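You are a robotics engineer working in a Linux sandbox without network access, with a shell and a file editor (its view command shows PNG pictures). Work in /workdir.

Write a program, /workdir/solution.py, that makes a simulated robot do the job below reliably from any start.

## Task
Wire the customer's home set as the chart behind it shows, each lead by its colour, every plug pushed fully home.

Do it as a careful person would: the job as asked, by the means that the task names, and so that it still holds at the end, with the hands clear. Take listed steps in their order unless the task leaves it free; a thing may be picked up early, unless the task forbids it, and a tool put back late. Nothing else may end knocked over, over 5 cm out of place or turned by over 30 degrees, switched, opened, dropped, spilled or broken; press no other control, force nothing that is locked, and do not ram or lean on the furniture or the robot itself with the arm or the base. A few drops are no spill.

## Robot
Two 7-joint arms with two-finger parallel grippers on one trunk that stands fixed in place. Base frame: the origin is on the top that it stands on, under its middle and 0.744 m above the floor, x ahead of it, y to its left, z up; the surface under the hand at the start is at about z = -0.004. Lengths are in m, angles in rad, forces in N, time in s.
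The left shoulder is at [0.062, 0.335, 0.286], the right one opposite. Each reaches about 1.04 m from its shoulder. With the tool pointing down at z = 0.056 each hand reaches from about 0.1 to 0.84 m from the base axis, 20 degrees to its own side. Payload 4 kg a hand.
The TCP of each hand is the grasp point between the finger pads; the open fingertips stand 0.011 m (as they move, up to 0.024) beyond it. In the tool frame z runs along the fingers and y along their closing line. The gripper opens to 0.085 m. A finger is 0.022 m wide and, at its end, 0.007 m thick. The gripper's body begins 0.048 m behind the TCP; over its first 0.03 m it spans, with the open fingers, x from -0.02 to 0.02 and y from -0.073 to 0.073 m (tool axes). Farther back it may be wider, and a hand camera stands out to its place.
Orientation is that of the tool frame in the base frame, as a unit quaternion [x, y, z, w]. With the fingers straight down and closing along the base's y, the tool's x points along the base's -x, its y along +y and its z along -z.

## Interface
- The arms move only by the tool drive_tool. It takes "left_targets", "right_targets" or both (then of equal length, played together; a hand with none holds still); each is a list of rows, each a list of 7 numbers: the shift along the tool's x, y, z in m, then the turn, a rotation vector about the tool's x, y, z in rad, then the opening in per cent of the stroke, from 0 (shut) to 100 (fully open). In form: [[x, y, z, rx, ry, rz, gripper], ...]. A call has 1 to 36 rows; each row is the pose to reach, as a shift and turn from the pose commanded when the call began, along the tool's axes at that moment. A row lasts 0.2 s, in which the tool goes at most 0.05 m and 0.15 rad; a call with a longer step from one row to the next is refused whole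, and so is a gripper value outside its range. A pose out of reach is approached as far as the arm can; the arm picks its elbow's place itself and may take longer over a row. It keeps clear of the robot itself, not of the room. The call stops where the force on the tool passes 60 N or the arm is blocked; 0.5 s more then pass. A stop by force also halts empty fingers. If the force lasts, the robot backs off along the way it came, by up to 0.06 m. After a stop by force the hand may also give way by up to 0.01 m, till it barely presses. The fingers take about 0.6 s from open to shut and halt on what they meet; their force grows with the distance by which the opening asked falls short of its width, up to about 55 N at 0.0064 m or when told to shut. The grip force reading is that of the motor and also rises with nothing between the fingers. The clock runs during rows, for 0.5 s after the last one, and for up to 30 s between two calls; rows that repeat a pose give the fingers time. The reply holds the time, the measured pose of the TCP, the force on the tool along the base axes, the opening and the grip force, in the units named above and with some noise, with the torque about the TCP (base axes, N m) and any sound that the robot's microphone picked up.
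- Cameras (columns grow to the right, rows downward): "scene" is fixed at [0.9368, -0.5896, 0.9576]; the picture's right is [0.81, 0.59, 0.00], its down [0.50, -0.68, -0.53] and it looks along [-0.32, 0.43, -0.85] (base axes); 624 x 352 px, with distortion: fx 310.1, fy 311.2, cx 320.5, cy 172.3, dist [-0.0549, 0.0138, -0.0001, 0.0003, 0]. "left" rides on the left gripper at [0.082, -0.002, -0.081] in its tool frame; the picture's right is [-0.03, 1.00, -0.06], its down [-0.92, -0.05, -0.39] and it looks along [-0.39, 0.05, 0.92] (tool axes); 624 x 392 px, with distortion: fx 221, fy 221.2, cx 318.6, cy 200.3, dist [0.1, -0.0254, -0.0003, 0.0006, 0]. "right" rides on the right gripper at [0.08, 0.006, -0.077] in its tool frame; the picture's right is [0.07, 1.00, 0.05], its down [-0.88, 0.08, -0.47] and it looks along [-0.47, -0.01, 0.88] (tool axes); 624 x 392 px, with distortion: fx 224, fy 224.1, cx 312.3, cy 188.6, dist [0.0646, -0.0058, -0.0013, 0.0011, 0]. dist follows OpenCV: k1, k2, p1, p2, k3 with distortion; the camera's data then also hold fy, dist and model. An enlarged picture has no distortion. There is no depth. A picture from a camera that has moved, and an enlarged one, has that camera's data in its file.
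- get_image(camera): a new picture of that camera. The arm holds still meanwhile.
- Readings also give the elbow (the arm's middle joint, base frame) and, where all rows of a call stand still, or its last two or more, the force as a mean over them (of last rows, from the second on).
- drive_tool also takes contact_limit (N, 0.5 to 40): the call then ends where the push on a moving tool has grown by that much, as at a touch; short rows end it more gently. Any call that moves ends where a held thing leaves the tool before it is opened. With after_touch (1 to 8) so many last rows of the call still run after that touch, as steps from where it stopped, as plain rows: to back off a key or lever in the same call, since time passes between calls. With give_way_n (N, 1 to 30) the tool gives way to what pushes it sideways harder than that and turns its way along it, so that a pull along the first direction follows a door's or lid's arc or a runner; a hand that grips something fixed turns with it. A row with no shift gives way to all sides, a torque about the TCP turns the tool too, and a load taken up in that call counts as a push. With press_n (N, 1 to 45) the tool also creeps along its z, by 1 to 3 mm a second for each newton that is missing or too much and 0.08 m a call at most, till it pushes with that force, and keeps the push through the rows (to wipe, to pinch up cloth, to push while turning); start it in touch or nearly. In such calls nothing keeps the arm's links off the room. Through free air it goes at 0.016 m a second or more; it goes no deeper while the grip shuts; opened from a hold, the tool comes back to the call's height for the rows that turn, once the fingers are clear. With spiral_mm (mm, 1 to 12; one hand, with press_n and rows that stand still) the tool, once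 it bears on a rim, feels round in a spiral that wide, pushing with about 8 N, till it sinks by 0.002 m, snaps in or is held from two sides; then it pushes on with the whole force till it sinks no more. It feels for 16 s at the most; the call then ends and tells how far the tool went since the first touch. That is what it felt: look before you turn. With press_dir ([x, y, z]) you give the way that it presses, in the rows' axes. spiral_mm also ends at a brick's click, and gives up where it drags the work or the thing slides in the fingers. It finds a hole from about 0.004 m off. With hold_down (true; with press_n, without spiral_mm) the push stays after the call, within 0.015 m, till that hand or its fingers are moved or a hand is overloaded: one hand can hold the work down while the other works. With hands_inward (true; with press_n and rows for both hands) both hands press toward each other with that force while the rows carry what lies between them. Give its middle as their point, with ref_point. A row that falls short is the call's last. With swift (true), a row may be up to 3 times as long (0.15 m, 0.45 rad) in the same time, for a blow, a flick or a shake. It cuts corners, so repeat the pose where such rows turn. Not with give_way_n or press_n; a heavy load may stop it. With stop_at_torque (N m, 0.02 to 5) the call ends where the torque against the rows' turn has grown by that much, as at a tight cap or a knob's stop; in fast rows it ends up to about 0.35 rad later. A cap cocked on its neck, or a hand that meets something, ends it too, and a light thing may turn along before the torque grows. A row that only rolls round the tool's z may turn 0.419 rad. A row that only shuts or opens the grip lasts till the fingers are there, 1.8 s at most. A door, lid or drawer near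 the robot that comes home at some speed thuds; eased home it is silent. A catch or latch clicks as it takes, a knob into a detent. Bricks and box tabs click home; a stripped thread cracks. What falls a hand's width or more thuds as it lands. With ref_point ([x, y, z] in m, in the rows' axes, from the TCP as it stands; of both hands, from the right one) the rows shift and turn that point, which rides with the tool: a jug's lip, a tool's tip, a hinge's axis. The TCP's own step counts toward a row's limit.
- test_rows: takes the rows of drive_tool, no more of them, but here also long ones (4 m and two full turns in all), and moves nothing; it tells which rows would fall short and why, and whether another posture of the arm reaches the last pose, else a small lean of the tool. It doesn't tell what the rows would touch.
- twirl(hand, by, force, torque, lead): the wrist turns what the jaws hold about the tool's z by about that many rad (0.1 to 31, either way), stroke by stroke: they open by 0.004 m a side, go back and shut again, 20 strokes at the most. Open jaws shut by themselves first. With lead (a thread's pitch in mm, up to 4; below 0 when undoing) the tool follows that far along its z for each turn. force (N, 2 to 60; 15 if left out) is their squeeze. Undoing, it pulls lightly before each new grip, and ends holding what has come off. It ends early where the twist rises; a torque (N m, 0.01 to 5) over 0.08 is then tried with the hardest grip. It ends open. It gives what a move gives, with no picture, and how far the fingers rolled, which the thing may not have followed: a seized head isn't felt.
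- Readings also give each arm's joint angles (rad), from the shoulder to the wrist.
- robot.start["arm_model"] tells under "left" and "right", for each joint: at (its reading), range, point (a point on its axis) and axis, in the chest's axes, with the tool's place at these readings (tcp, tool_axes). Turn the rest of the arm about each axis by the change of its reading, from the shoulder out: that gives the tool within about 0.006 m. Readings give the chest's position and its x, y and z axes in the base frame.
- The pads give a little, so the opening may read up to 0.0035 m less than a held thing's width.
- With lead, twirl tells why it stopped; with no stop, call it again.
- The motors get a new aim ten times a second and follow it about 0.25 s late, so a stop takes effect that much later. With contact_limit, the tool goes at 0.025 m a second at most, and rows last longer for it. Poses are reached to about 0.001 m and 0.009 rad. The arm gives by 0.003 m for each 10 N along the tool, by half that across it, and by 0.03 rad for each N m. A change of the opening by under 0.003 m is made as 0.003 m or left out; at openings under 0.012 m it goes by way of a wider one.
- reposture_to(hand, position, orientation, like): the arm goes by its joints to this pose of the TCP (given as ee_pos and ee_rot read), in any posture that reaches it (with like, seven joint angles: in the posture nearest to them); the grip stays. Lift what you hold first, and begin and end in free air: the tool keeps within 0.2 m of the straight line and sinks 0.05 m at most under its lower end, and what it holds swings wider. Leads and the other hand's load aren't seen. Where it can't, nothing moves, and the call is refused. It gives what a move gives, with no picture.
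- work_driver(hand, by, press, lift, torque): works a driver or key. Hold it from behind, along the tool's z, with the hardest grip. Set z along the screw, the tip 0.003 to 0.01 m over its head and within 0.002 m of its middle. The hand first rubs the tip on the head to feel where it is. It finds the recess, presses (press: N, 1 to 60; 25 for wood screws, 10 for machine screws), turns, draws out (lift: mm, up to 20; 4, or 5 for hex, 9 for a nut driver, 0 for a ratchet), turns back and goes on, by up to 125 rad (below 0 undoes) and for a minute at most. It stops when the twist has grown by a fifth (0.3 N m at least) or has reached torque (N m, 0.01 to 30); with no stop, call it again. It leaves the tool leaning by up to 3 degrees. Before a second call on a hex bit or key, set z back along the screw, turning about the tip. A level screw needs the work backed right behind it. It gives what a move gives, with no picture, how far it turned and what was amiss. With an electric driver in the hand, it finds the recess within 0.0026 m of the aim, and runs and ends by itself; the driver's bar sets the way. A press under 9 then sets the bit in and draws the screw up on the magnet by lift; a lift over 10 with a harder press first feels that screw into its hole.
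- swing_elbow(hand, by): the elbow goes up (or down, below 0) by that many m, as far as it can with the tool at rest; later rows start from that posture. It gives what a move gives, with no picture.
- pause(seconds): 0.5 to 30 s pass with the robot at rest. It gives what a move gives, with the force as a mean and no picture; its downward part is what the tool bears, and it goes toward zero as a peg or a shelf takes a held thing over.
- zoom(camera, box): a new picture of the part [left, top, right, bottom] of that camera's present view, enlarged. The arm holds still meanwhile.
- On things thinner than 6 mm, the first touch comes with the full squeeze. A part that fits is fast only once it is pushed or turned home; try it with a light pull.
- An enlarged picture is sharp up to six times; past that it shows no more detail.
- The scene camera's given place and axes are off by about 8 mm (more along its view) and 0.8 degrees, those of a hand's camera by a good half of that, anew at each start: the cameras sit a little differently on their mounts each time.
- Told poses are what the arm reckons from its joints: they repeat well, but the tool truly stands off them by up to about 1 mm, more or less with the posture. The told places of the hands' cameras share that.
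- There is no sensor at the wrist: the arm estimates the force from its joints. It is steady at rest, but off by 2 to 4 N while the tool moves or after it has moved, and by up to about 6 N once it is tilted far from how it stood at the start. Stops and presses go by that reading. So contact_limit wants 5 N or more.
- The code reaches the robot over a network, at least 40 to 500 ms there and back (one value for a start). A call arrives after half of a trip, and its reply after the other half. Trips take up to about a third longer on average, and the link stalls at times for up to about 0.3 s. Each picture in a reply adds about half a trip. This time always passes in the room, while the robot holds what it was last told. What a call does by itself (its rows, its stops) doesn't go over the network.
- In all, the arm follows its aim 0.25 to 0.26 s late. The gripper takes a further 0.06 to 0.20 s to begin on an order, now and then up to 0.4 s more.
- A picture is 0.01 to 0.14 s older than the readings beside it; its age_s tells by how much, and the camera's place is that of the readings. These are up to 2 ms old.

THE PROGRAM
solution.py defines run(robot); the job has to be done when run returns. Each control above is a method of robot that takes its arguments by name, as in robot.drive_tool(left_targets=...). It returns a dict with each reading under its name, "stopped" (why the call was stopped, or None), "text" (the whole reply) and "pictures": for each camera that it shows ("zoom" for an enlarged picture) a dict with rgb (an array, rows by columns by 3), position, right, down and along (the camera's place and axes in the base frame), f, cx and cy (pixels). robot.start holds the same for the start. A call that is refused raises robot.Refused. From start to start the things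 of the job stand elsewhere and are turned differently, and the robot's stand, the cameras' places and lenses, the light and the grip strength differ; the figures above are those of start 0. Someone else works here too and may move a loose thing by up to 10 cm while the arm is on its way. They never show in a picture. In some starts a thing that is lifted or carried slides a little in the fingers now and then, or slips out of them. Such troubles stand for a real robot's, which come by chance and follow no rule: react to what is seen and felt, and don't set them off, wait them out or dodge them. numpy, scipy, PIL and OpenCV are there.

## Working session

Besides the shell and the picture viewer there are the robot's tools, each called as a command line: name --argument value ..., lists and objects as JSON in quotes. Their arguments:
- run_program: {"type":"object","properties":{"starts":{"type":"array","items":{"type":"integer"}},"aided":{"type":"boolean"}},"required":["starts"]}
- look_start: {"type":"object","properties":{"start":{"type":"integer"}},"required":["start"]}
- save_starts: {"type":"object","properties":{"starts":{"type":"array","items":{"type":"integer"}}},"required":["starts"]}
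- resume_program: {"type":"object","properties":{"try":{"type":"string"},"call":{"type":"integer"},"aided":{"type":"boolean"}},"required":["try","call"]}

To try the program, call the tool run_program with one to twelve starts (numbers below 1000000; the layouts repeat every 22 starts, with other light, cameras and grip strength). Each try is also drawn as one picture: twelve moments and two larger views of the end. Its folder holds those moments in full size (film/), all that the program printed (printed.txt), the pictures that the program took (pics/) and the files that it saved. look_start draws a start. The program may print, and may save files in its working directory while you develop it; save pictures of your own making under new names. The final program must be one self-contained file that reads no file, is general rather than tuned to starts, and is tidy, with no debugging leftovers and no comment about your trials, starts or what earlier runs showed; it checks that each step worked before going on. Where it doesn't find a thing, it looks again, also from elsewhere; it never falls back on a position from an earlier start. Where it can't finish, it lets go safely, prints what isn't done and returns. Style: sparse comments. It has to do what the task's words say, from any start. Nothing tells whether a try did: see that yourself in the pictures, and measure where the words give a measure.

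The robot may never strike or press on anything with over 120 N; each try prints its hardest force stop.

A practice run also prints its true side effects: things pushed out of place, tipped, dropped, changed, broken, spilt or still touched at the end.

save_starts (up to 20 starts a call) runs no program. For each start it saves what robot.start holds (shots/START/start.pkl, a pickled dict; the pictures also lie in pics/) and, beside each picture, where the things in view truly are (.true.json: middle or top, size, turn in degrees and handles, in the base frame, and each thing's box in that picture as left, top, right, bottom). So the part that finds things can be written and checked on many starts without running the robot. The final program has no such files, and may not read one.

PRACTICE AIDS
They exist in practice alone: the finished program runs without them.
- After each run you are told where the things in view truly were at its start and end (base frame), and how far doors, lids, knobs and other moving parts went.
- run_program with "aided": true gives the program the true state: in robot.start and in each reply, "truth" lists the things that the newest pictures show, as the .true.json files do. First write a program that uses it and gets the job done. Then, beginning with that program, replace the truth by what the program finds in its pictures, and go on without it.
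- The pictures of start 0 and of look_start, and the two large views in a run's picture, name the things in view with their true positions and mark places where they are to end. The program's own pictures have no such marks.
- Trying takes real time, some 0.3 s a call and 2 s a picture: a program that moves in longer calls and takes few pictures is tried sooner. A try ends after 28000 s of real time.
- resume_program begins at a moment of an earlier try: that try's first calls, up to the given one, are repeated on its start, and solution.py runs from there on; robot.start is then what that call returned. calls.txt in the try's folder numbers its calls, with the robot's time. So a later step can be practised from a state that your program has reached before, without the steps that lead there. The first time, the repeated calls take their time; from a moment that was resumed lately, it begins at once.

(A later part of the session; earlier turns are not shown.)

```bash
cd /workdir && cat src/a_base.py src/c_arm.py src/e_socket.py
```

```text
"""Wires the home set: reads the chart, finds the sockets, and plugs in each lead by its colour."""
import collections
import contextlib
import functools
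import itertools
from dataclasses import dataclass, replace

import cv2
import numpy as np
from scipy import ndimage
from scipy.optimize import least_squares, linear_sum_assignment
from scipy.sparse.csgraph import dijkstra
from scipy.spatial.transform import Rotation

UP = np.array([0.0, 0.0, 1.0])
COLOURS = ("black", "green", "blue", "red", "yellow", "white")


class Trouble(Exception):
    """A step did not work."""


class OutOfReach(Trouble):
    """An arm cannot get to a pose."""


# Geometry. A pose is [x, y, z, lean about x, lean about y, heading]; at zero the fingers point
# down and the hand's camera is on the far side.

def unit(v):
    return v / np.maximum(np.linalg.norm(v, axis=-1, keepdims=True), 1e-12)


def turn(vector):
    return Rotation.from_rotvec(vector).as_matrix()


def level(heading):
    return np.array([np.cos(heading), np.sin(heading), 0.0])


def wrap(angle):
    return (angle + np.pi) % (2 * np.pi) - np.pi


def axes_of(pose):
    return turn(pose[..., 3:] * (1 - UP)) @ turn(pose[..., 3:] * UP) @ np.diag([1.0, -1.0, -1.0])


def pose_of(point, axes):
    lean = unit(np.cross(axes[:, 2], UP)) * np.arccos(np.clip(-axes[2, 2], -1, 1))
    ahead = turn(lean).T @ axes[:, 0]
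    return np.r_[point, lean[:2], np.arctan2(ahead[1], ahead[0])]


def hand_pose(point, heading, tilt=0.0, towards=None):
    towards = heading if towards is None else towards
    return np.r_[point, tilt * np.sin(towards), -tilt * np.cos(towards), wrap(heading)]


def shifted(pose, shift):
    return pose + np.r_[shift, 0, 0, 0]


def steps(poses, pace=1.0):
    path = []
    for a, b in zip(poses, poses[1:]):
        size = max(np.linalg.norm((b - a)[:3]) / 0.035, np.linalg.norm((b - a)[3:]) / 0.12)
        path.extend(np.linspace(a, b, int(size / pace) + 2)[1:])
    return path


def grid(origin, row_axis, rows, column_axis, columns):
    return origin + rows[:, None, None] * row_axis + columns[None, :, None] * column_axis


def on_level(eye, point, z):
    """Where the ray from an eye through a point meets a level plane."""
    return eye + (point - eye) * (z - eye[2]) / (point - eye)[2]


def peak(values):
    """Index of the greatest value, refined by a parabola."""
    i = int(np.clip(np.argmax(values), 1, len(values) - 2))
    a, b, c = values[i - 1:i + 2]
    return i + np.clip((a - c) / min(2 * (a - 2 * b + c), -1e-9), -1, 1)


def first_of_each(values):
    return np.sort(np.unique(values, return_index=True)[1])


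def finger_reach(opening):
    """How far the fingertips stand beyond the TCP; they swing on a parallel linkage."""
    return np.sqrt(0.0575 ** 2 - (opening / 2 - 0.0057) ** 2) - 0.0332


def finger_parts(opening):
    """The corners of each finger's pad, the pad's backing and the linkage, in the tool's axes."""
    sections = [(11, [(0, 0), (7, 0), (7, -37.5), (0, -37.5)]),
                (7.5, [(7, -6), (14, -12), (20, -42), (7, -42)]),
                (14, [(1, -40), (8, -37), (31, -44), (48, -75), (1, -75)]),
                (20, [(0, -43), (5, -38), (14, -40), (16, -50), (0, -50)])]
    parts = [np.array([(x, y, z) for x in (-half, half) for y, z in outline]) / 1000
             + [0, opening / 2, finger_reach(opening)] for half, outline in sections]
    parts[3] = np.vstack([parts[3], [(x, y, -0.07) for x in (-0.02, 0.02) for y in (0.005, 0.03)]])
    return parts + [part * [1, -1, 1] for part in parts]


@functools.cache
def hand_points(opening):
    """Points along the edges of the fingers and of the hand with its camera."""
    palm = list(itertools.product((-0.04, 0.11), (-0.06, 0.06), (-0.07, -0.2)))
    return np.vstack([np.linspace(a, b, 13) for part in finger_parts(opening) + [palm]
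                      for a, b in itertools.combinations(part, 2) if a[0] == b[0]])


# Arms

UPPER_ARM, FOREARM, HAND = 0.4207, 0.3144, 0.3095
JOINT_LOW = np.array([-3.05, -2.2, -3.05, 0.15, -3.05, 0.08, -3.08])
JOINT_HIGH = np.array([3.05, 2.2, 3.05, 2.55, 3.05, 2.1, 3.08])
JOINT_STIFFNESS = np.array([1200] * 4 + [280] * 3)
# Upper arm, forearm and wrist as bent tubes: share of the length, outward bend, radius.
LINK_SHAPES = [((0.5, 0.58, 0.68, 0.8, 1), (0, 0.012, 0.025, 0.028, 0.026), (0.046, 0.046, 0.046, 0.044, 0.046)),
               ((0, 0.4, 0.7, 1), (-0.026, -0.022, 0, 0), (0.045, 0.042, 0.038, 0.045)),
               ((0, 1), (0, 0), (0.06, 0.06))]
ARM_MARGIN = 0.003
OVERLAP = 0.12  # how far an arm works beyond the robot's middle


class Arm:
    """One arm, with a model of its links to keep them off the partition it reaches over."""

    def __init__(self, robot, name, readings):
        self.robot, self.name, self.readings = robot, name, readings
        self.side = 1 if name == "left" else -1
        self.shoulder = np.array([0.06, 0.33 * self.side, 0.2855])
        self.signs = np.array([-self.side, 1, self.side, 1, self.side, 1, self.side])
        self.mount, self.cast = np.zeros(6), 0.0
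        self.opening = 0.085
        self.wall = None
        self.sockets = {}
        self.snapped = False

    def read(self, what):
        return np.array(self.readings[f"{self.name}_{what}"], float)

    @property
    def pose(self):
        return pose_of(self.read("ee_pos"), Rotation.from_quat(self.read("ee_rot")).as_matrix())

    @property
    def joints(self):
        return self.read("joint angles") * self.signs

    def serves(self, point, extra=0.0):
        return point[1] * self.side > -OVERLAP - extra

    def links(self, joints):
        offsets = {1: [0, 0.0117 * self.side, 0], 2: [0, -0.0127 * self.side, UPPER_ARM],
                   4: [0, 0, FOREARM], 6: [0, 0, HAND]}
        frame = np.tile(np.eye(3), (len(joints), 1, 1))
        points, hinges = [np.tile(self.shoulder, (len(joints), 1))], []
        for k, axis in enumerate((2, 1, 2, 1, 2, 1, 2)):
            hinges.append(frame[:, :, axis])
            frame = frame @ turn(joints[:, k, None] * np.eye(3)[axis])
            points.append(points[-1] + frame @ np.array(offsets.get(k, [0.0, 0.0, 0.0])))
        return np.stack(points, 1), np.stack(hinges, 1), frame * [-1, -1, 1]

    def room(self, joints):
        """Gap between the links and the partition; a joint near its stop counts as a small gap."""
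        points, hinges, _ = self.links(joints)
        outward = hinges[:, 3] * self.side
        ends = [(points[:, 2], points[:, 3] + 0.0127 * outward),
                (points[:, 3], points[:, 5]), (points[:, 5], points[:, 7])]
        gaps = [0.03 * np.minimum(joints - JOINT_LOW, JOINT_HIGH - joints).min(1)]
        for (a, b), (share, bend, radius) in zip(ends, LINK_SHAPES):
            bend, radius = (np.interp(np.linspace(0, 1, 32), share, v)[:, None] for v in (bend, radius))
            balls = np.linspace(a, b, 32) + bend[..., None] * outward
            gaps.append((self.wall.distance(balls) - radius).min(0) if self.wall else np.ones(len(joints)))
        return np.min(gaps, 0)

    def follow(self, joints, poses):
        """Where the joints go on a short way to these poses, and the room that is left there."""
        goal = axes_of(poses)
        for _ in range(3):
            points, hinges, frame = self.links(joints)
            twist = Rotation.from_matrix(goal @ frame.swapaxes(1, 2)).as_rotvec()
            error = np.c_[poses[..., :3] - points[:, 7], twist]
            motion = np.concatenate([np.cross(hinges, points[:, 7:] - points[:, :7]), hinges], 2)
            gram = motion.swapaxes(1, 2) @ motion + 1e-5 * np.eye(6)
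            joints = joints + (motion @ np.linalg.solve(gram, error[..., None]))[..., 0]
        return joints, np.where(np.abs(error).max(1) < 0.002, self.room(joints), -1.0)

    def postures(self, poses):
        """For each pose a fan of elbow-up postures, and their room."""
        swivel = np.tile(np.linspace(-1.05, 1.05, 15), len(poses))[:, None]
        poses = np.repeat(poses, 15, 0)
        goal = axes_of(poses)
        wrist = poses[:, :3] - HAND * goal[:, :, 2] - self.shoulder
        span, line = np.linalg.norm(wrist, axis=1, keepdims=True), unit(wrist)
        along = np.minimum((UPPER_ARM ** 2 - FOREARM ** 2 + span ** 2) / (2 * span), 0.42)
        above = unit(UP - line * line[:, 2:])
        out = np.cos(swivel) * above + np.sin(swivel) * np.cross(line, above)
        elbow = along * line + np.sqrt(UPPER_ARM ** 2 - along ** 2) * out
        frame, joints = np.tile(np.eye(3), (len(poses), 1, 1)), []
        for link in (elbow, wrist - elbow, goal[:, :, 2]):
            x, y, z = np.einsum("nji,nj->in", frame, link)
            joints += [np.arctan2(y, x), np.arctan2(np.hypot(x, y), z)]
            frame = frame @ Rotation.from_euler("ZY", np.transpose(joints[-2:])).as_matrix()
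        x, y, _ = np.einsum("nji,nj->in", frame, -goal[:, :, 0])
        joints, room = self.follow(np.transpose(joints + [np.arctan2(y, x)]), poses)
        return joints.reshape(-1, 15, 7), room.reshape(-1, 15)

    def slack(self, poses):
        """Room to spare at each pose in the best posture; positive where it can be reached."""
        return self.postures(np.array(poses))[1].max(1) - ARM_MARGIN - 0.001

    def spans(self, *poses):
        """Whether the hand can go through these poses in one posture."""
        joints, least = (v[0] for v in self.postures(poses[0][None]))
        for pose in steps(poses):
            joints, room = self.follow(joints, pose)
            least = np.minimum(least, room)
        return least.max() > ARM_MARGIN + 0.001

    def give(self, force):
        """How far the hand yields to a force on it."""
        points, hinges, frame = (v[0] for v in self.links(self.joints[None]))
        motion = np.c_[np.cross(hinges, points[7] - points[:7]), hinges]
        bend = (motion[:, :3] @ force / JOINT_STIFFNESS) @ motion
        return shifted(bend, 0.0003 * frame[:, 2] * (frame[:, 2] @ force))

    def rows(self, path):
        here, axes = self.pose[:3], axes_of(self.pose)
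        path = np.array(path)
        twist = Rotation.from_matrix(axes.T @ axes_of(path)).as_rotvec()
        opening = np.full(len(path), np.clip(self.opening / 0.085 * 100, 0, 100))
        return {f"{self.name}_targets": np.c_[(path[:, :3] - here) @ axes, twist, opening].tolist()}

    def drive(self, path, **options):
        """Plays a path; returns why it was stopped, if it was."""
        for first in range(0, len(path), 24):
            self.readings.update(self.robot.drive_tool(**self.rows(path[first:first + 24]), **options))
            self.snapped |= "snap" in self.readings["text"]
            if self.readings["stopped"]:
                break
        return self.readings["stopped"]

    def move(self, *poses, pace=1.0, **options):
        return self.drive(steps([self.pose, *poses, poses[-1]], pace), **options)

    def grip(self, opening):
        self.opening = opening
        self.drive([self.pose] * 3)
        return float(self.read("grip_width"))

    def prepare(self, path, push=None):
        """Swings the elbow to suit a path; returns the room at each step as far as it then gets."""
        now = self.joints
        fan = np.vstack([now, self.postures(self.pose[None])[0][0]])
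        swing = np.min([self.follow(joints, self.pose)[1] for joints in np.linspace(now, fan, 6)], 0)
        margin = np.clip(swing[0] - 0.0005, -0.01, ARM_MARGIN)
        joints, rooms = fan, np.zeros((len(path), len(fan)))
        for step, pose in enumerate(path):
            joints, rooms[step] = self.follow(joints, pose)
        clear = np.logical_and.accumulate(rooms > margin) & np.r_[True, swing[1:] > margin]
        worth = np.log(np.where(clear, rooms, 1).min(0).clip(0.001, 0.012)) - 0.1 * np.abs(fan - now).max(1)
        worth[0] += 0.3
        if push is not None:
            # The wrist's motors limit a push; it is strongest where two of them share the load.
            points, hinges, _ = self.links(joints)
            worth -= 15 * np.abs(np.cross(hinges[:, 4:], points[:, 7:] - points[:, 4:7]) @ push).max(1)
        best = int(np.argmax(worth + 10 * clear.sum(0)))
        if best:
            self.swing_elbow(now, fan[best])
        return rooms[clear[:, best], best]

    def get_ready(self, *poses, push=None):
        """Takes a posture in which the hand can go through these poses without an elbow swing."""
        path = steps([self.pose, *poses])
        if len(self.prepare(path, push)) < len(path):
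            raise OutOfReach(f"the {self.name} arm has no room there")

    def travel(self, *poses, pace=1.0, **options):
        """Goes through the poses, swinging the elbow wherever the room runs out."""
        path = steps([self.pose, *poses], pace)
        while path:
            rooms = self.prepare(path)
            count = len(rooms)
            if count == 0:
                raise OutOfReach(f"the {self.name} arm cannot get there over the partition")
            if count < len(path) and rooms.max() > 2 * ARM_MARGIN:
                count = np.flatnonzero(rooms > 2 * ARM_MARGIN)[-1] + 1
            leg, path = path[:count], path[count:]
            if self.drive(leg + leg[-1:], **options):
                raise Trouble(f"the {self.name} arm was stopped: {self.readings['stopped']}")

    def swing_elbow(self, now, goal):
        """Changes posture in steps small enough for the hand to stay where it is."""
        pose = self.pose
        stray = np.linalg.norm(self.links((now + goal)[None] / 2)[0][0, 7] - pose[:3])
        for joints in np.linspace(now, goal, 2 + int(np.sqrt(stray / 0.003)))[1:]:
            self.reposture(pose, self.follow(joints[None], pose)[0][0])

    def reposture(self, pose, joints):
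        self.readings.update(self.robot.reposture_to(
            hand=self.name, position=pose[:3].tolist(), like=(joints * self.signs).tolist(),
            orientation=Rotation.from_matrix(axes_of(pose)).as_quat().tolist()))

    def look(self, at=None, across=None):
        """A picture of the whole view, or of about `across` metres around a point."""
        first = self.robot.start["pictures"][self.name]
        height, width = first["rgb"].shape[:2]
        middle, size = np.zeros(2), width
        if at is not None:
            at = axes_of(self.pose).T @ (at - self.pose[:3])
            at = Rotation.from_quat(self.robot.start[f"{self.name}_ee_rot"]).apply(at)
            at += self.robot.start[f"{self.name}_ee_pos"]
            lens = View(first, self.mount)
            flat = (lens.project(at) - lens.centre) / lens.f
            middle = lens.centre + lens.f * flat * (1 + first.get("dist", [0])[0] * flat @ flat)
            size = np.clip(across * lens.f / abs((at - lens.eye) @ lens.axes[:, 2]), 104, width)
        size = np.array([size, size * (height - 4) / width]).astype(int)
        corner = np.clip(middle - size / 2, 0, [width, height] - size).astype(int)
        reply = self.robot.zoom(camera=self.name, box=[*corner.tolist(), *(corner + size).tolist()])
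        return View(reply["pictures"]["zoom"], self.mount, self.pose, self.read("grip_width"), self.cast)


def move_both(arms, poses):
    for arm, pose in zip(arms, poses):
        pose[5] = arm.pose[5] + wrap(pose[5] - arm.pose[5])
    count = max(len(steps([arm.pose, pose])) for arm, pose in zip(arms, poses))
    rows = {}
    for arm, pose in zip(arms, poses):
        rows.update(arm.rows([*np.linspace(arm.pose, pose, count + 1)[1:], pose]))
    arms[0].readings.update(arms[0].robot.drive_tool(**rows))
    if arms[0].readings["stopped"]:
        raise Trouble(f"the arms were stopped: {arms[0].readings['stopped']}")


# Sockets

SOCKET_HEIGHT, DEVICE_HEIGHT = 0.033, 0.058
AERIAL_SETBACK, AERIAL_HEIGHT = 0.065, 0.19
COUNTER = 0.19  # room between the first socket and the counter beside the table
SOCKET_SIZES = {"square": (0.013, 0.0093), "round": (0.0057, 0.0057), "flat": (0.015, 0.005)}


@dataclass(eq=False)
class Socket:
    shape: str
    centre: np.ndarray
    colour: str = ""
    filled: bool = False
    home: bool = False
    tugged: bool = False
    gap: float = 0.0
    pushes: int = 0


def socket_blobs(view, middle, heading):
    """Dark blobs of a socket's shape on the upright plane through a point: (shape, place)."""
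    pixel = 0.00025
    plane = grid(middle, UP, np.arange(-0.03, 0.03, pixel),
                 level(heading + np.pi / 2), np.arange(-0.1, 0.1, pixel))
    grey = np.nan_to_num(view.sample(plane, view.unhidden()).mean(2))
    hits = []
    for threshold in range(12, 240, 4):
        count, labels, stats, centres = cv2.connectedComponentsWithStats(np.uint8(grey < threshold))
        for i in np.flatnonzero((stats[:, 4] > 300) & (stats[:, 4] < 3000)):
            size = np.sqrt(12 * np.var(np.nonzero(labels == i), axis=1))[::-1]
            for shape, wanted in SOCKET_SIZES.items():
                if np.abs(size * pixel - wanted).max() < 0.0012 and stats[i, 4] > 0.95 * size.prod():
                    hits.append((shape, centres[i]))
    blobs = []
    while hits:
        same = [np.linalg.norm(centre - hits[0][1]) < 12 for _, centre in hits]
        shapes, centres = map(np.array, zip(*itertools.compress(hits, same)))
        shape = max(SOCKET_SIZES, key=list(shapes).count)
        column, row = pixel * np.median(centres[shapes == shape], 0)
        if sum(same) >= 2:
            blobs.append((shape, plane[0, 0] + row * UP + column * level(heading + np.pi / 2)))
        hits = list(itertools.compress(hits, np.logical_not(same)))
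    return blobs


def locate_sockets(sightings, bench):
    """Crosses the rays to the blobs; keeps what stands at a socket's height, in the row's order."""
    rays = []
    for view, shape, place in sightings:
        ray = unit(place - view.eye)
        place = on_level(view.eye, place, bench.table + SOCKET_HEIGHT)
        rays.append((view.eye, shape, place, np.eye(3) - np.outer(ray, ray)))
    crossings = []
    while rays:
        same = [r[1] == rays[0][1] and np.linalg.norm(r[2] - rays[0][2]) < 0.008 for r in rays]
        eyes, shapes, _, across = zip(*itertools.compress(rays, same))
        rays = list(itertools.compress(rays, np.logical_not(same)))
        if np.linalg.eigvalsh(sum(across))[0] > 0.01:
            centre = np.linalg.solve(sum(across), sum(m @ eye for m, eye in zip(across, eyes)))
            if abs(centre[2] - bench.table - SOCKET_HEIGHT) < 0.008:
                crossings.append((shapes[0], centre, np.mean(eyes, 0)))
    heights = [centre[2] for _, centre, _ in crossings]
    sockets = [Socket(shape, on_level(eye, centre, np.median(heights))) for shape, centre, eye in crossings]
    fronts = [socket.centre @ bench.normal for socket in sockets]
    sockets = [socket for socket, front in zip(sockets, fronts) if abs(front - np.median(fronts)) < 0.004]
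    return sorted(sockets, key=lambda socket: socket.centre @ bench.along)


class Bench:
    """The table in front of the row of devices."""

    def __init__(self, wall, cloud):
        self.heading, self.normal, self.along = wall.heading, wall.normal, wall.along
        cloud = cloud[(wall.out(cloud) > 0.05) & (wall.out(cloud) < 0.55)]
        self.table = np.median(cloud[np.abs(cloud[:, 2]) < 0.04, 2]) - 0.008
        tops = cloud[(wall.out(cloud) < 0.45) & (np.abs(cloud[:, 2] - self.table - 0.053) < 0.012)]
        if len(tops) < 20:
            raise Trouble("the devices were not found")
        tops = tops[np.abs(tops @ wall.along - np.percentile(tops @ wall.along, [8, 92]).mean()) < 0.5]
        first, last = np.percentile(tops @ wall.along, [1, 99]) + [0.04, 0]
        self.origin = wall.point(np.percentile(wall.out(tops), 90) + 0.005, first, 0)
        self.length, self.sockets, self.sizes = last - first, [], []

    def align(self, sockets):
        out, along, _ = self.local(np.array([socket.centre for socket in sockets]))
        self.origin = self.point(np.median(out), along[0], -self.table)
        self.length, self.sockets = along[-1] - along[0], sockets
        self.rescale(1.0)

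    def rescale(self, size):
        """Takes in a measured size of the set, on which the sockets' height over the table depends."""
        self.sizes.append(size)
        self.table = self.sockets[0].centre[2] - SOCKET_HEIGHT * np.median(self.sizes)

    def point(self, out, along, height=0.0):
        return self.origin + out * self.normal + along * self.along + (self.table + height) * UP

    def local(self, points):
        """Distance from the devices' fronts, from the first socket along the row, and height."""
        offset = points - self.origin
        return offset @ self.normal, offset @ self.along, points[..., 2] - self.table

    def place(self, points):
        out, along, _ = self.local(points)
        return out + 1j * along

    def spot(self, places, heights=0.0):
        return self.point(*(np.asarray(v)[..., None] for v in (places.real, places.imag, heights)))

    def holds(self, points, margin=0.0):
        out, along, _ = self.local(points)
        beside = np.abs(along - self.length / 2) > self.length / 2 + 0.055
        return (out > -0.04 * beside - margin) & (out < 0.29) & (along > -0.2) & (along < self.length + 0.22 - out / 5)

    def clears(self, poses, opening=0.03):
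        """Whether the hand stays off the devices and the counter in these poses."""
        poses = np.array(poses)
        hand = hand_points(round(opening, 3)) @ axes_of(poses).swapaxes(1, 2)
        out, along, height = self.local(poses[:, None, :3] + hand)
        inside = (out < 0.002) & (height < DEVICE_HEIGHT) | (out < -AERIAL_SETBACK) & (height < AERIAL_HEIGHT)
        return ~(inside | (along < -COUNTER)).any(1)

    def seated(self, socket):
        return Plug(socket.colour, np.r_[socket.centre, self.heading, 0, 0, 1])

    def lying(self, colour, middle, heading):
        length, _, height = KINDS[colour].body
        return Plug(colour, np.r_[(middle - level(heading) * length / 2)[:2], self.table + height / 2, heading, 0, 0, 1])

    def plugged(self):
        return [self.seated(socket) for socket in self.sockets if socket.filled]
```

```bash
cd /workdir && cat src/f_plug.py
```

```text
# Plugs. A plug's origin is the middle of its body's front; its x runs back towards the cable.

@dataclass(frozen=True)
class Kind:
    socket: str
    body: tuple
    nose: tuple
    boot: float = 0.009

    @functools.cache
    def parts(self):
        """Point clouds whose hulls are the body, the boot and the nose."""
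        ring = np.array([(0, np.cos(a), np.sin(a)) for a in (np.arange(16) + 0.5) * np.pi / 8])

        def section(x, width, height, rounding):
            if self.socket == "round":
                width, rounding = height, height / 2
            return [x, 0, 0] + ring * rounding + np.sign(ring) * ([0, width / 2, height / 2] - np.r_[rounding])

        (length, width, height), (reach, *nose) = self.body, self.nose
        cut = 0.0003 if self.socket == "round" else 0.0008
        body = [section(x, width - less, height - less, 0.0012)
                for x, less in ((0, 2 * cut), (cut, 0), (length - cut, 0), (length, 2 * cut))]
        boot = [section(length + x, d, d, d / 2) for x, d in ((0, 0.0088), (self.boot, 0.0057))]
        tip = [section(x, nose[0], nose[1] - less, 0.0002)
               for x, less in ((0, 0), (0.002 - reach, 0), (-reach, 0.003))]
        return np.vstack(body), np.vstack(boot), np.vstack(tip)


NETWORK = Kind("square", (0.027, 0.0146, 0.0128), (0.0115, 0.0115, 0.008))
KINDS = {"black": Kind("round", (0.027, 0.0115, 0.0115), (0.009, 0.005, 0.005)),
         "white": Kind("flat", (0.027, 0.0202, 0.0116), (0.009, 0.0135, 0.005)),
         "green": NETWORK, "blue": NETWORK, "red": NETWORK, "yellow": NETWORK}


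@dataclass(eq=False)
class Plug:
    colour: str
    state: np.ndarray  # x, y, z, heading, pitch, roll, scale
    score: float = 0.0

    @property
    def kind(self):
        return KINDS[self.colour]

    @property
    def heading(self):
        return wrap(self.state[3])

    @property
    def axes(self):
        return Rotation.from_euler("ZYX", self.state[3:6]).as_matrix()

    @property
    def middle(self):
        return self.place([self.kind.body[0] / 2, 0, 0])

    @property
    def tail(self):
        return self.place([self.kind.body[0] + self.kind.boot, 0, 0])

    @property
    def on_side(self):
        return np.cos(2 * self.state[5]) < 0

    @property
    def lowest(self):
        return self.place(np.vstack(self.kind.parts()))[:, 2].min()

    def place(self, points):
        return self.state[:3] + self.state[6] * np.asarray(points) @ self.axes.T

    def flipped(self):
        return Plug(self.colour, np.r_[self.place([self.kind.body[0], 0, 0]), self.heading + np.pi, 0, 0, 1])

    def turned(self, pitch, roll):
        plug = Plug(self.colour, np.r_[self.state[:4], pitch, roll, 1])
        plug.state[:3] += self.middle - plug.middle
        return plug

    def settle(self, table, eye):
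        """Lays a plug that was seen all but on the table right on it."""
        self.state[5] = wrap(2 * self.state[5]) / 2 * (self.kind.socket != "round")
        self.state[4:6] *= np.abs(self.state[4:6]) > (0.06, 0.1)
        if self.lowest - table < 0.0025:
            ray = self.middle - eye
            self.state[:3] -= ray * (self.lowest - table) / ray[2]

    def mask(self, view, grow=0.0):
        mask = np.zeros(view.rgb.shape[:2], np.uint8)
        for part in self.kind.parts():
            outline = cv2.convexHull(np.int32(np.round(view.project(self.place(part)))))
            cv2.fillConvexPoly(mask, outline, 1)
        pixels = int(grow * view.f / np.linalg.norm(self.middle - view.eye))
        return cv2.dilate(mask, cv2.getStructuringElement(cv2.MORPH_ELLIPSE, (2 * pixels + 1,) * 2)) > 0


def over(values, limit, softness):
    return np.clip((values - limit) / softness + 0.5, 0, 1)


def tint(difference):
    """Lightness, hue in degrees and strength of a difference of log colours."""
    red, green, blue = np.moveaxis(difference, -1, 0)
    a, b = (red - green) / np.sqrt(2), (red + green - 2 * blue) / np.sqrt(6)
    return (red + green + blue) / 3, np.degrees(np.arctan2(b, a)), np.hypot(a, b)


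def colour_cast(views, bench):
    """The log colour of white to a camera, judged by the lightest of the devices' tops."""
    patch = grid(0.022 * UP, bench.normal, np.arange(-0.02, -0.005, 0.001), bench.along, np.arange(-0.012, 0.012, 0.001))
    tops = np.vstack([socket.centre + patch for socket in bench.sockets])
    seen = np.vstack([view.sample(tops, view.unhidden()).reshape(-1, 3) for view in views])
    lightest = np.log(seen[seen.sum(1) >= np.nanpercentile(seen.sum(1), 80)] + 10)
    return np.median(lightest - lightest[:, 1:2], 0)


def colour_maps(view, bench):
    """For each lead's colour, how much each pixel shows it, judged against the table nearby."""
    if view.colours is None:
        height, width = view.rgb.shape[:2]
        ground, hidden = view.ground(bench.table), view.hand_mask()
        depth = (ground - view.eye) @ view.axes[:, 2]
        bare = bench.holds(ground) & ~hidden
        bare = bare if bare.sum() > 500 else ~hidden
        table = np.where(bare[..., None], view.rgb, np.median(view.rgb[bare], 0)).astype(np.uint8)
        shrink = min(31 * np.median(depth) / (0.08 * view.f), 1.0)
        table = cv2.resize(table, None, fx=shrink, fy=shrink, interpolation=cv2.INTER_NEAREST)
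        table = cv2.medianBlur(cv2.copyMakeBorder(table, *[15] * 4, cv2.BORDER_REFLECT), 31)
        table = np.log(cv2.resize(np.float32(table[15:-15, 15:-15]), (width, height)) + 10) - view.cast
        smooth = np.log(cv2.GaussianBlur(np.float32(view.rgb), (0, 0), 0.7) + 10) - view.cast
        light, hue, strength = tint(smooth - table)
        vivid, warm = strength + 0.25 * np.minimum(light, 0), strength * np.cos(np.radians(hue - 35))
        _, own_hue, own_strength = tint(smooth)
        reddish = over(57 + 10 * np.minimum(own_strength, 1), own_hue, 6)
        # Strong light washes out the leads as it does the table.
        contrast = np.interp(np.exp(table.mean(2)), (200, 248), (1, 0.22))
        yellow = np.array([1, 1, -2]) / np.sqrt(6)
        sallow = over(smooth @ yellow, np.clip(-0.8 * table @ yellow, 0.03 + 0.02 * contrast, 0.11), 0.03)
        neutral = warm / tint(table)[2].clip(0.1, 0.25)

        def band(low, high, least):
            return over(hue, low, 6) * over(high, hue, 6) * over(vivid / (0.55 + 0.45 * contrast), least, least / 2)

        maps = {"red": band(-10, 66, 0.34) * reddish, "green": band(89, 175, 0.13), "blue": band(-150, -80, 0.14),
                "yellow": band(40, 89, 0.1 - 0.3 * np.clip(light, -0.3, 0)) * sallow * (1 - reddish)}
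        plain = np.clip(1 - sum(maps.values()), 0, 1)
        maps["black"] = plain * over(0.5 * neutral - light, 0.75, 0.3) * over(-light, 0.25, 0.2)
        maps["white"] = plain * over(warm / contrast + 0.4 * light, 0.085, 0.06) * over(light, -0.2, 0.2)
        maps["glare"] = plain * over(light, 0.08, 0.06)
        view.colours = {colour: np.float32(np.where(hidden, np.nan, shown)) for colour, shown in maps.items()}
    return view.colours


CELL = 0.0015


def plug_template(kind, heading):
    offsets = CELL * np.mgrid[-24:25, -24:25]
    x = offsets[0] * np.cos(heading) + offsets[1] * np.sin(heading)
    y = np.abs(offsets[1] * np.cos(heading) - offsets[0] * np.sin(heading))
    end, side = kind.body[0] / 2, kind.body[1] / 2
    zones = [(0.8, -end, end, -1, side), (0.2, end, end + 0.016, -1, 0.002),
             (-0.3, end + 0.002, end + 0.014, 0.005, side + 0.004),
             (-0.3, -end - 0.02, -end - 0.001, -1, 0.004), (-0.25, -end, end, side + 0.002, side + 0.007)]
    template = 0
    for weight, x0, x1, y0, y1 in zones:
        zone = over(x, x0, CELL) * over(x1, x, CELL) * over(y, y0, CELL) * over(y1, y, CELL)
        template = template + weight * zone / zone.sum()
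    return np.float32(template)


def guess_plugs(views, bench, colour, plans):
    """Rough poses of the loose plugs of a colour on a stack of level grids, best first."""
    shown = []
    for view in views:
        image = colour_maps(view, bench)[colour].copy()
        for plug in bench.plugged():
            image[plug.mask(view, 0.003)] = 0
        shown.append([view.sample(plan, image) for plan in plans])
    shown = (np.nansum(shown, 0) / np.maximum(np.isfinite(shown).sum(0), len(views) * 0.67).round()) ** len(views)
    shown = np.float32(shown * bench.holds(plans, 0.003))
    if shown.sum() < 30:
        return []
    headings = np.radians(np.arange(-180, 180, 10))
    templates = [plug_template(KINDS[colour], heading) for heading in headings]
    scores = np.array([[cv2.filter2D(layer, -1, template, borderType=cv2.BORDER_CONSTANT) for layer in shown]
                       for template in templates]) * bench.holds(plans)
    best = scores == ndimage.maximum_filter(scores, (7, 5, 5, 5), mode=("wrap", *3 * ["constant"]))
    guesses = []
    for k, *at in sorted(np.argwhere(best & (scores > 0.5 - 0.08 * len(views))), key=lambda at: -scores[tuple(at)]):
        guesses.append(bench.lying(colour, plans[tuple(at)], bench.heading + headings[k]))
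        guesses[-1].state[2] = plans[tuple(at)][2]
    return guesses


def find_plugs(view, bench, colour):
    """The plugs of a colour that a picture shows lying on the table, best first."""
    plan = grid(bench.point(0, bench.local(view.eye)[1], KINDS[colour].body[2] / 2), bench.normal,
                np.arange(-0.045, 0.31, CELL), bench.along, np.arange(-0.3, 0.3, CELL))
    return distinct([fit_plug(guess, [view], bench, LYING) for guess in guess_plugs([view], bench, colour, plan[None])[:8]])


def locate_plug(rough, views, bench):
    """The exact pose of a plug in close views, at whatever height and on whichever side it rests."""
    span = np.arange(-0.075, 0.075, CELL)
    plans = np.array([grid(rough.middle + rise * UP, bench.normal, span, bench.along, span)
                      for rise in np.arange(0, 0.045, 0.004)])

    def near(plug):
        rise = plug.middle[2] - rough.middle[2]
        return np.linalg.norm((plug.middle - rough.middle)[:2]) < (0.011 if rough.score else 0.05) + 0.6 * rise

    def best(guesses, leeway):
        fits = [fit_plug(guess, views, bench, leeway) for guess in guesses]
        return max(fits, key=lambda plug: plug.score * (plug.lowest > bench.table - 0.005))

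    plug = best([rough, rough.flipped(), *[*filter(near, guess_plugs(views, bench, rough.colour, plans))][:4]], ANYHOW)
    rolls = (0,) if plug.kind.socket == "round" else (0, -0.8, 0.8, np.pi / 2)
    tumbled = best([plug.turned(0, roll) for roll in rolls] + [plug.turned(-0.4, 0), plug.turned(0.4, 0)], TUMBLED)
    return tumbled if tumbled.score > 1.08 * plug.score else plug


def distinct(plugs):
    kept = []
    for plug in sorted(plugs, key=lambda plug: -plug.score):
        if plug.score > LEAST_SCORE and all(np.linalg.norm(plug.middle - other.middle) > 0.0105
                                            for other in kept):
            kept.append(plug)
    return kept


def outline(plug, view):
    """Points on a plug's outline in its own axes, their normals in the picture, and their part."""
    parts = plug.kind.parts()
    pixels = [np.float32(view.project(plug.place(part))) for part in parts]
    rims = [cv2.convexHull(p, returnPoints=False)[:, 0] for p in pixels]
    from_behind = (view.eye - plug.state[:3]) @ plug.axes[:, 0] > -0.01
    spacing = max(0.0009 * view.f / np.linalg.norm(plug.middle - view.eye), 1.0)
    found = []
    for number, covers in enumerate(([1] if from_behind else [1, 2], [0], [0])):
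        loop = np.r_[rims[number], rims[number][0]]
        sides = np.diff(pixels[number][loop], axis=0)
        run = np.r_[0, np.cumsum(np.linalg.norm(sides, axis=1))]
        at = np.arange(0, run[-1], spacing)
        points = np.transpose([np.interp(at, run, c) for c in parts[number][loop].T])
        normals = unit(sides)[np.searchsorted(run, at, "right") - 1, ::-1] * [1, -1]
        seen = np.ones(len(at), bool)
        for other in covers:
            rim = pixels[other][rims[other]]
            outward = unit(np.roll(rim, -1, 0) - rim)[:, ::-1] * [1, -1]
            beyond = view.project(plug.place(points)) @ outward.T - (rim * outward).sum(1)
            seen &= beyond.max(1) > spacing
        found.append((points[seen], normals[seen], np.full(seen.sum(), number)))
    return [np.concatenate(column) for column in zip(*found)]


def edge_evidence(plug, view, bench, offsets):
    """How much the picture looks like the plug's edge at these offsets from its outline."""
    points, normals, part = outline(plug, view)
    pixels = view.project(plug.place(points))
    per_metre = view.f / ((plug.middle - view.eye) @ view.axes[:, 2])
    lines = np.float32(pixels[:, None] + normals[:, None] * offsets[:, None] * per_metre)
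    shown, rgb = (cv2.remap(image, lines, None, cv2.INTER_LINEAR, borderValue=(np.nan,) * 4)
                  for image in (colour_maps(view, bench)[plug.colour], view.unhidden()))

    def step(values, blur):
        sigma = max(blur, 0.8 / per_metre) / (offsets[1] - offsets[0])
        slope = ndimage.gaussian_filter1d(values, sigma, 1, order=1, mode="nearest", truncate=2.5)
        return np.nan_to_num(2.5 * sigma * slope)

    contrast = np.linalg.norm(step(np.sqrt(rgb / 255), 0.00015), axis=2)
    contrast /= contrast + 0.06
    falls = np.clip(-step(shown, 0.0004), -0.3, 1)
    evidence = np.where(part[:, None] < 2, contrast * (0.6 + falls), 0.8 * contrast)
    nudged = [view.project(Plug(plug.colour, plug.state + d).place(points)) for d in 1e-5 * np.eye(7)]
    motion = ((nudged - pixels) * normals).sum(2).T / (1e-5 * per_metre)
    seen = np.isfinite(shown[:, len(offsets) // 2])
    return evidence[seen], motion[seen]


LYING = (0.01, 0.01, 0.0002, 0.3, 0.01, 0.01, 0.02)
ANYHOW = (0.01, 0.01, 0.002, 0.3, 0.08, 0.15, 0.03)
TUMBLED = (0.01, 0.01, 0.005, 0.3, 0.3, 0.5, 0.02)
GUIDED = (0.004, 0.002, 0.0002, 0.03, 0.01, 0.01, 0.005)
LEAST_SCORE = 0.4


def fit_plug(plug, views, bench, leeway, reach=0.004):
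    """Moves a plug's model onto its outline in the pictures, and scores the match."""
    start, plug = plug.state, Plug(plug.colour, plug.state.copy())
    stiffness = np.diag(1 / np.square(leeway))
    for spread in np.geomspace(reach / 2, 0.00025, 6):
        offsets = np.arange(-1, 1.01, 0.04) * (0.001 + 2 * spread)
        evidence, motion = map(np.vstack, zip(*(edge_evidence(plug, v, bench, offsets) for v in views)))
        if len(evidence) < 10:
            return plug
        change = np.zeros(7)
        for _ in range(6):
            near = np.exp(-0.5 * ((offsets - (motion @ change)[:, None]) / spread) ** 2)
            votes = evidence ** 4 * near / (near.sum(1, keepdims=True) + 1e-9)
            total = votes.sum(1) + 1e-12
            weights = total / (total + 0.02) / (0.0006 + spread) ** 2
            pull = motion.T @ (weights * (votes @ offsets) / total) + stiffness @ (start - plug.state)
            change = np.linalg.solve(motion.T * weights @ motion + stiffness, pull)
        plug.state += change
    length, width, _ = plug.kind.body
    inside = plug.place(grid(0, np.eye(3)[0], np.linspace(0.1, 0.9, 12) * length,
                             np.eye(3)[1], np.linspace(-0.38, 0.38, 6) * width))
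    filled, glare = (np.array([view.sample(inside, colour_maps(view, bench)[colour]) for view in views])
                     for colour in (plug.colour, "glare"))
    filled = np.maximum(filled, 0.6 * glare)
    plug.score = (evidence * near).max(1).mean() * np.nansum(filled) / max(np.isfinite(filled).sum(), 36)
    return plug
```

```bash
cd /workdir && cat src/h_grasp.py; ls v/src_021; cat v/src_021/h_plan.py
```

```text
# Grasps

WIDEST_TURN = 2.1


def trace_cable(points, start):
    """Thins the points seen of a cable; gives each its heading and its distance along the cable from start."""
    flat = points[:, :2] @ [1, 1j]
    near = np.abs(np.unique(np.round(flat / 0.007))[:, None] * 0.007 - flat) < 0.009
    weights = near / near.sum(1, keepdims=True)
    offsets = flat - (weights @ flat)[:, None]
    moment = (weights * offsets ** 2).sum(1)
    slim = np.abs(moment) > np.maximum(0.65 * (weights * np.abs(offsets) ** 2).sum(1), 0.003 ** 2)
    nodes = np.r_[start[:2] @ [1, 1j], weights @ flat]
    gaps = np.abs(nodes[:, None] - nodes)
    distances = dijkstra(gaps + 8 * np.maximum(gaps - 0.014, 0), indices=0)[1:]
    return list(zip((weights @ points)[slim], np.angle(moment[slim]) / 2, distances[slim]))


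class Relief:
    """How high the leads lie around a spot on a plug's cable, the plug itself left out."""

    PIXEL = 0.0005

    def __init__(self, bench, spot, plug, views, others):
        span = np.arange(-0.09, 0.09, self.PIXEL)
        plan = grid(np.r_[spot[:2], bench.table], np.eye(3)[1], span, np.eye(3)[0], span)
        self.corner, self.table = plan[0, 0, :2], bench.table
        levels, unknown, seen = np.arange(CABLE / 2, 0.036, CABLE), 63, []
        for view in views:
            maps = colour_maps(view, bench)
            code = np.uint8(sum(~(maps[colour] < 0.5) << bit for bit, colour in enumerate(COLOURS)))
            code[bench.local(view.ground(bench.table))[0] < 0.003] = 0
            code[plug.mask(view, 0.001)] = unknown
            seen.append([cv2.remap(code, np.float32(view.project(plan + z * UP)), None,
                                   cv2.INTER_NEAREST, borderValue=unknown) for z in levels])
        agreed = np.bitwise_and.reduce(seen) * ((np.array(seen) != unknown).sum(0) > 1)
        support = ndimage.gaussian_filter(np.float32(agreed > 0), (0, 8, 8))
        agreed *= support >= ndimage.maximum_filter1d(support, 7, 0)
        tops = np.float32(levels + CABLE / 2)[:, None, None]
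        self.heights = ndimage.grey_opening((tops * (agreed > 0)).max(0), 3)
        own = agreed >> COLOURS.index(plug.colour) & 1
        self.foreign = ndimage.grey_opening((tops * (agreed > 0) * (1 - own)).max(0), 5)
        own = (tops * own).max(0)[::2, ::2]
        self.cable = trace_cable((plan[::2, ::2] + (own[..., None] - CABLE / 2) * UP)[own > 0], spot)
        for other in others:
            for part in map(other.place, other.kind.parts()):
                hull = cv2.convexHull(np.int32(np.round((part[:, :2] - self.corner) / self.PIXEL)))
                cover = cv2.fillConvexPoly(np.zeros_like(self.heights), hull, part[:, 2].max() - bench.table)
                self.heights, self.foreign = np.maximum([self.heights, self.foreign], cover)
        self.padded = ndimage.grey_dilation(self.heights, 5)

    def at(self, layer, points):
        cells = np.round((points[..., :2] - self.corner) / self.PIXEL).astype(int).clip(0, len(layer) - 1)
        return layer[cells[..., 1], cells[..., 0]] + self.table

    def bycatch(self, point, heading, half):
        """How surely fingers that far to each side of a point would take another lead along."""
        gap = grid(point, level(heading), np.arange(-0.014, 0.012, 0.001),
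                   level(heading + np.pi / 2), np.arange(-half, half, 0.001))
        beside, above = self.at(self.foreign, gap) > point[2] - 0.004, self.at(self.heights, gap) > point[2] + 0.016
        return min(beside.sum() / 40, 1) + min(above.sum() / 40, 1)


@dataclass
class Grasp:
    pose: np.ndarray
    plug: Plug
    width: float
    opening: float
    square: bool  # square on the body's rear, as plugging in needs it
    cost: float = 0.0

    @property
    def tip(self):
        return self.pose[:3] + finger_reach(self.width) * axes_of(self.pose)[:, 2]

    def closed(self):
        """The grasp once the fingers have turned the plug square to themselves."""
        plug, across = replace(self.plug, state=self.plug.state.copy()), axes_of(self.pose)[:, 1]
        pivot = [(self.tip - plug.state[:3]) @ plug.axes[:, 0], 0, 0]
        plug.state[3] += wrap(2 * (np.arctan2(across[0], -across[1]) - plug.heading)) / 2
        if self.square:
            plug.state[5] = -across[2]
        plug.state[:3] += self.plug.place(pivot) - plug.place(pivot)
        plug.state[:3] += across * (across @ (self.pose[:3] - plug.state[:3]))
        return replace(self, plug=plug)

    def hand_for(self, goal):
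        swing = goal.axes @ self.plug.axes.T
        point = goal.state[:3] + swing @ (self.pose[:3] - self.plug.state[:3])
        return pose_of(point, swing @ axes_of(self.pose))

    def plug_at(self, pose):
        swing = axes_of(pose) @ axes_of(self.pose).T
        point = pose[:3] + swing @ (self.plug.state[:3] - self.pose[:3])
        angles = Rotation.from_matrix(swing @ self.plug.axes).as_euler("ZYX")
        return Plug(self.plug.colour, np.r_[point, angles, self.plug.state[6]])


def plug_sites(plug):
    """Where the fingers could close: point, heading, the two lines they would press on, square, cost."""
    def flanks(start, end, width, height):
        width, height = (height, width) if plug.on_side else (width, height)
        shoulder = 0 if plug.kind.socket == "round" else height / 2 - 0.0025
        return upright.place(grid(shoulder * UP, np.eye(3)[1], width * np.array([-0.5, 0.5]),
                                  np.eye(3)[0], np.arange(start + 0.001, end, 0.002)))

    upright = plug.turned(plug.state[4], wrap(4 * plug.state[5]) / 4)
    body, nose = flanks(0, *plug.kind.body), flanks(-plug.kind.nose[0], 0, *plug.kind.nose[1:])
    level_enough = not plug.on_side and abs(plug.state[4]) < 0.3
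    for behind, cost in ((0.018, 0), (0.021, 0.03), (0.015, 0.05), (0.024, 0.2), (0.028, 0.4),
                         (0.011, 0.1), (0.004, 0.2), (-0.004, 0.5), (0.032, 0.6), (-0.013, 1.5)):
        for askew in (0, -0.3, 0.3, -0.6, 0.6, -0.85, 0.85):
            yield (plug.place([behind, 0, 0]), plug.heading + askew, body if behind > -0.01 else nose,
                   level_enough and 0.014 < behind < (0.025 if askew else 0.03), cost + abs(askew))


def cable_sites(relief, spot):
    for point, heading, distance in relief.cable:
        if 0.004 < distance < 0.06 and point[2] < spot[2] + 0.009:
            flanks = grid(point + 0.0015 * UP, level(heading + np.pi / 2), CABLE * np.array([-0.5, 0.5]),
                          level(heading), np.arange(-0.018, 0.018, 0.0005))
            for askew in (0, -0.45, 0.45, -0.8, 0.8):
                yield point, heading + askew, flanks, False, 0.5 + 5 * distance + abs(askew)


def fingertips(gap):
    """Points on the underside of the open fingers, from the middle between their tips."""
    ys = np.r_[np.linspace(-0.0015, 0.007, 7), 0.01, 0.014, 0.017] + gap / 2
    zs = np.r_[np.zeros(7), -0.008, -0.012, -0.027]
    return np.array([(x, side * y, z) for x in np.linspace(-0.011, 0.011, 13)
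                     for y, z in zip(ys, zs) for side in (-1, 1)])


def possible_grasps(plug, sites, relief, whim):
    """Grasps from above, each as deep as what lies around allows."""
    pitch, roll = np.reshape(np.meshgrid((-0.2, -0.1, 0, 0.08, 0.15, 0.21, 0.26, 0.3, 0.37, 0.45, 0.55, 0.68),
                                         (0, -0.13, 0.13, -0.27, 0.27)), (2, -1))
    solid = plug.place(np.vstack([np.linspace(part, part[::-1] * [1, 0, 0] + part * [0, 1, 1], 8).reshape(-1, 3)
                                  for part in plug.kind.parts()]))
    for point, heading, flanks, square, cost in sites:
        if abs(wrap(heading)) > WIDEST_TURN:
            heading, square = heading + np.pi, False
        tools = Rotation.from_euler("ZXY", np.c_[0 * roll + heading, roll, -pitch]).as_matrix() * [1, -1, -1]
        width = np.linalg.norm(flanks[0, 0] - flanks[1, 0])
        near = (np.vstack([solid, *flanks]) - point) @ turn(heading * UP)
        half = np.abs(near[(np.abs(near[:, :2]) < (0.0125, 0.03)).all(1), 1]).max(initial=width / 2)
        cost += whim()
        for play, risk in ((0.003, 0), (0.0016, 0.15)):
            risk += 1.5 * relief.bycatch(point, heading, half + play)
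            tips = fingertips(2 * (half + play)) @ tools.swapaxes(1, 2)
            drop = np.minimum(point[2] + tips[..., 2].min(1) - relief.table - 0.0004, 0.0055)
            ends = point - (drop / tools[:, 2, 2])[:, None] * tools[:, :, 2]
            tips += ends[:, None]
            lift, safe_lift = (np.maximum(relief.at(layer, tips) - tips[..., 2], 0).max(1)
                               for layer in (relief.heights, relief.padded))
            lift = np.where(safe_lift < 0.005, safe_lift, lift)
            ends[:, 2] += lift
            on_pad = (flanks - ends[:, None, None]) @ tools[:, None]
            between = np.abs(on_pad[..., 0]) < 0.0105
            bite = np.sort(-on_pad[..., 2] * between)[..., -3].min(1)
            depth, covered = drop - lift, between[:, 0].sum(1)
            costs = cost + risk + 30 * lift + 0.6 * np.minimum((safe_lift - lift) / 0.006, 1)
            costs += np.clip(1 - bite / 0.004, 0, 1) + 1.5 * np.abs(roll) + 0.6 * np.abs(pitch - 0.06)
            points = ends - finger_reach(width) * tools[:, :, 2]
            for i in np.flatnonzero(bite > 0.001):
                firm = square and not roll[i] and abs(pitch[i]) < 0.4 and depth[i] > (0.002 if covered[i] > 5 else 0.004)
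                yield Grasp(pose_of(points[i], tools[i]), plug, width, 2 * (half + play), firm, costs[i])


a_base.py
b_view.py
c_arm.py
d_wall.py
e_socket.py
f_plug.py
g_grasp.py
h_plan.py
i_job.py
# The order of the moves. A place is a complex number: distance from the devices + i * distance along the row.

HALF_LEAD, HANDY = 0.195, 0.065
AWKWARD, READY, PLUGGED = range(3)
TANGLE, BEAM = 8, 700

# covers[a, b] tells that lead a lies on lead b. Each field has a first axis that counts layouts.
Layouts = collections.namedtuple("Layouts", "places states covers")


def hindrance(end, mate, plugged, place):
    """How much the lead from an end to its mate bars the fingers from a plug at a place."""
    angles = np.linspace(-0.14, 1.82, 15, dtype=np.float32)
    half, offset = (np.complex64(z)[:, None] for z in ((mate - end) / 2, end - place))
    bulge = 0.9 * np.sqrt(np.maximum(HALF_LEAD ** 2 - np.abs(half) ** 2, 0.002))
    apart = np.abs(offset + half * (1 - np.cos(angles)) + bulge * np.sin(angles))
    tall = np.where(plugged[:, None], over(0.6, angles, 0.3), over(0.2, angles, 0.3))
    return ((2 + 6 * tall) * over(0.018 + 0.01 * tall, apart, 0.024)).max(1)


class Agenda:
    """Orders the moves so that no lead gets twisted, taut, wound round another or laid on a loose plug."""

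    def __init__(self, bench, floor, covers, plugs, ready):
        sockets, numbers = bench.sockets, np.arange(len(bench.sockets))
        self.homes = np.array([bench.place(bench.seated(s).middle) for s in sockets])
        places = np.array([bench.place(plugs.get(s, bench.seated(s)).middle) for s in sockets])
        states = np.array([READY if s in ready else AWKWARD if s in plugs else PLUGGED for s in sockets])
        self.now = Layouts(places[None], states[None], covers[None])
        self.leads = np.array([COLOURS.index(s.colour) for s in sockets])
        self.mates = ((self.leads == self.leads[:, None]) & (numbers != numbers[:, None])).argmax(1)
        self.sides = np.sign(numbers - self.mates)
        self.flanks = np.array([floor.flank(s.colour, *where) for s, *where in zip(sockets, self.sides, places.imag)])
        self.middle = -bench.origin[1] / bench.along[1]
        self.lanes = np.arange(-0.1, bench.length + 0.1, 0.02)

    def one_arm(self, a, b):
        return (np.minimum(a, b) > self.middle - OVERLAP) | (np.maximum(a, b) < self.middle + OVERLAP)

    @staticmethod
    def between(places, starts, goals):
        """Which of the places lie between a start and its goal, along the row."""
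        return (places - goals[:, None]).imag * (places - np.reshape(starts, (-1, 1))).imag < 0

    def harm(self, before, i, goals, plugging):
        """What taking plug i to each of these places costs."""
        mate, lead = self.mates[i], self.leads[i]
        places, states = (np.where(self.mates == mate, new[:, None], old)
                          for new, old in zip((goals, PLUGGED * plugging), before))
        loose, above = states < PLUGGED, before.covers[:, self.leads, lead]
        span = goals - places[:, mate]
        costs = TANGLE * over(0.025, span.imag * self.sides[i], 0.04) + 30 * np.maximum(np.abs(span) - 0.24, 0)
        costs += 4 * np.maximum(np.abs(span.imag) - 0.13, 0) * loose[:, [i, mate]].sum(1)
        costs += 1.5 * np.abs(goals - before.places[:, i]) * (above & loose).sum(1)
        costs += (self.between(before.places, before.places[:, i], goals) * (TANGLE * above + 0.2 * ~loose)).sum(1)
        for j in np.flatnonzero(self.leads != lead):
            near = np.abs((places[:, j] - goals).imag) < 0.16
            for a, b in ((i, j), (j, i)):
                rows = np.flatnonzero(near & loose[:, b])
                costs[rows] += hindrance(places[rows, a], places[rows, self.mates[a]], ~loose[rows, a], places[rows, b])
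        return costs

    def moves(self, layouts, i):
        """Each move of plug i: the layout that it starts from, its cost, and the layout that it leaves."""
        here, home, lead = layouts.places[:, i, None].imag, self.homes[i].imag, self.leads[i]
        staging = np.abs(self.lanes - (here + home) / 2) < np.abs(here - home) / 2 + 0.09
        staging &= self.one_arm(self.lanes, here)
        staging &= layouts.states[:, i, None] <= np.where(np.abs(self.lanes - here) > 0.025, READY, AWKWARD)
        rows, choice = np.nonzero(np.c_[layouts.states[:, i] == READY, staging])
        goals, plugging = np.r_[self.homes[i], HANDY + 1j * self.lanes][choice], choice == 0
        places, states, covers = after = Layouts(*(field[rows] for field in layouts))
        waiting = np.interp(layouts.places.real, (0.1, 0.16, 0.2), (0, 0.1, 0.8)).sum(1)
        costs = 1 + waiting[rows] + self.harm(after, i, goals, plugging)
        flanks = np.where(places == self.now.places, self.flanks, places.imag + 0.02 * self.sides)
        inside = (flanks - goals[:, None].imag) * self.sides > -0.01
        covered = inside & inside[:, self.mates] & ~covers[:, self.leads, lead] | self.between(places, places[:, i], goals)
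        covers[:, lead, self.leads] |= (covered | covered[:, self.mates]) & (self.leads != lead)
        places[:, i], states[:, i] = goals, np.where(plugging, PLUGGED, self.one_arm(goals.imag, home))
        return rows, costs, *after

    def outlook(self, places, states, covers):
        """A guess at what finishing from each layout costs."""
        costs = (1.1 * (PLUGGED - states) + 6 * np.abs((places - self.homes).imag)).sum(1)
        for i, j in itertools.combinations(range(len(self.homes)), 2):
            up, down = covers[:, self.leads[i], self.leads[j]], covers[:, self.leads[j], self.leads[i]]
            stuck = (up | (states[:, j] == PLUGGED)) & (down | (states[:, i] == PLUGGED))
            costs += (places[:, i].imag > places[:, j].imag) * (0.2 + TANGLE * stuck)
        return costs

    def first_move(self, reluctance):
        """Beam search to the end of the job; returns a socket's number, a place, and whether to plug in."""
        layouts, spent, plans, best = self.now, np.zeros(1), [[]], (np.inf, None)
        while len(spent) and len(plans[0]) < 40:
            found = [self.moves(layouts, i) for i in range(len(self.homes))]
            rows, costs, places, states, covers = map(np.concatenate, zip(*found))
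            moved = np.repeat(np.arange(len(found)), [len(move[0]) for move in found])

            def move(k):
                return moved[k], places[k, moved[k]], states[k, moved[k]] == PLUGGED

            spent = spent[rows] + costs + (0 if plans[0] else [reluctance(*move(k)) for k in range(len(rows))])
            order = np.argsort(spent + self.outlook(places, states, covers))[:20 * BEAM]
            lanes = places[order].imag
            kinds = np.c_[states[order], lanes.argsort(1), np.searchsorted(self.homes.imag, lanes)]
            kept = order[np.sort(np.unique(kinds @ np.sqrt(np.pi + np.arange(kinds.shape[1])), return_index=True)[1])[:BEAM]]
            to_do = (PLUGGED - states[kept]).sum(1)
            for k in kept[to_do == 0]:
                best = min(best, (spent[k], plans[rows[k]] + [move(k)]), key=lambda option: option[0])
            kept = kept[(to_do > 0) & (spent[kept] + to_do < best[0])]
            layouts, spent = Layouts(places[kept], states[kept], covers[kept]), spent[kept]
            plans = [plans[rows[k]] + [move(k)] for k in kept]
        self.cost, self.plan = best  # dev
        return (best[1] or plans[0])[0]
```

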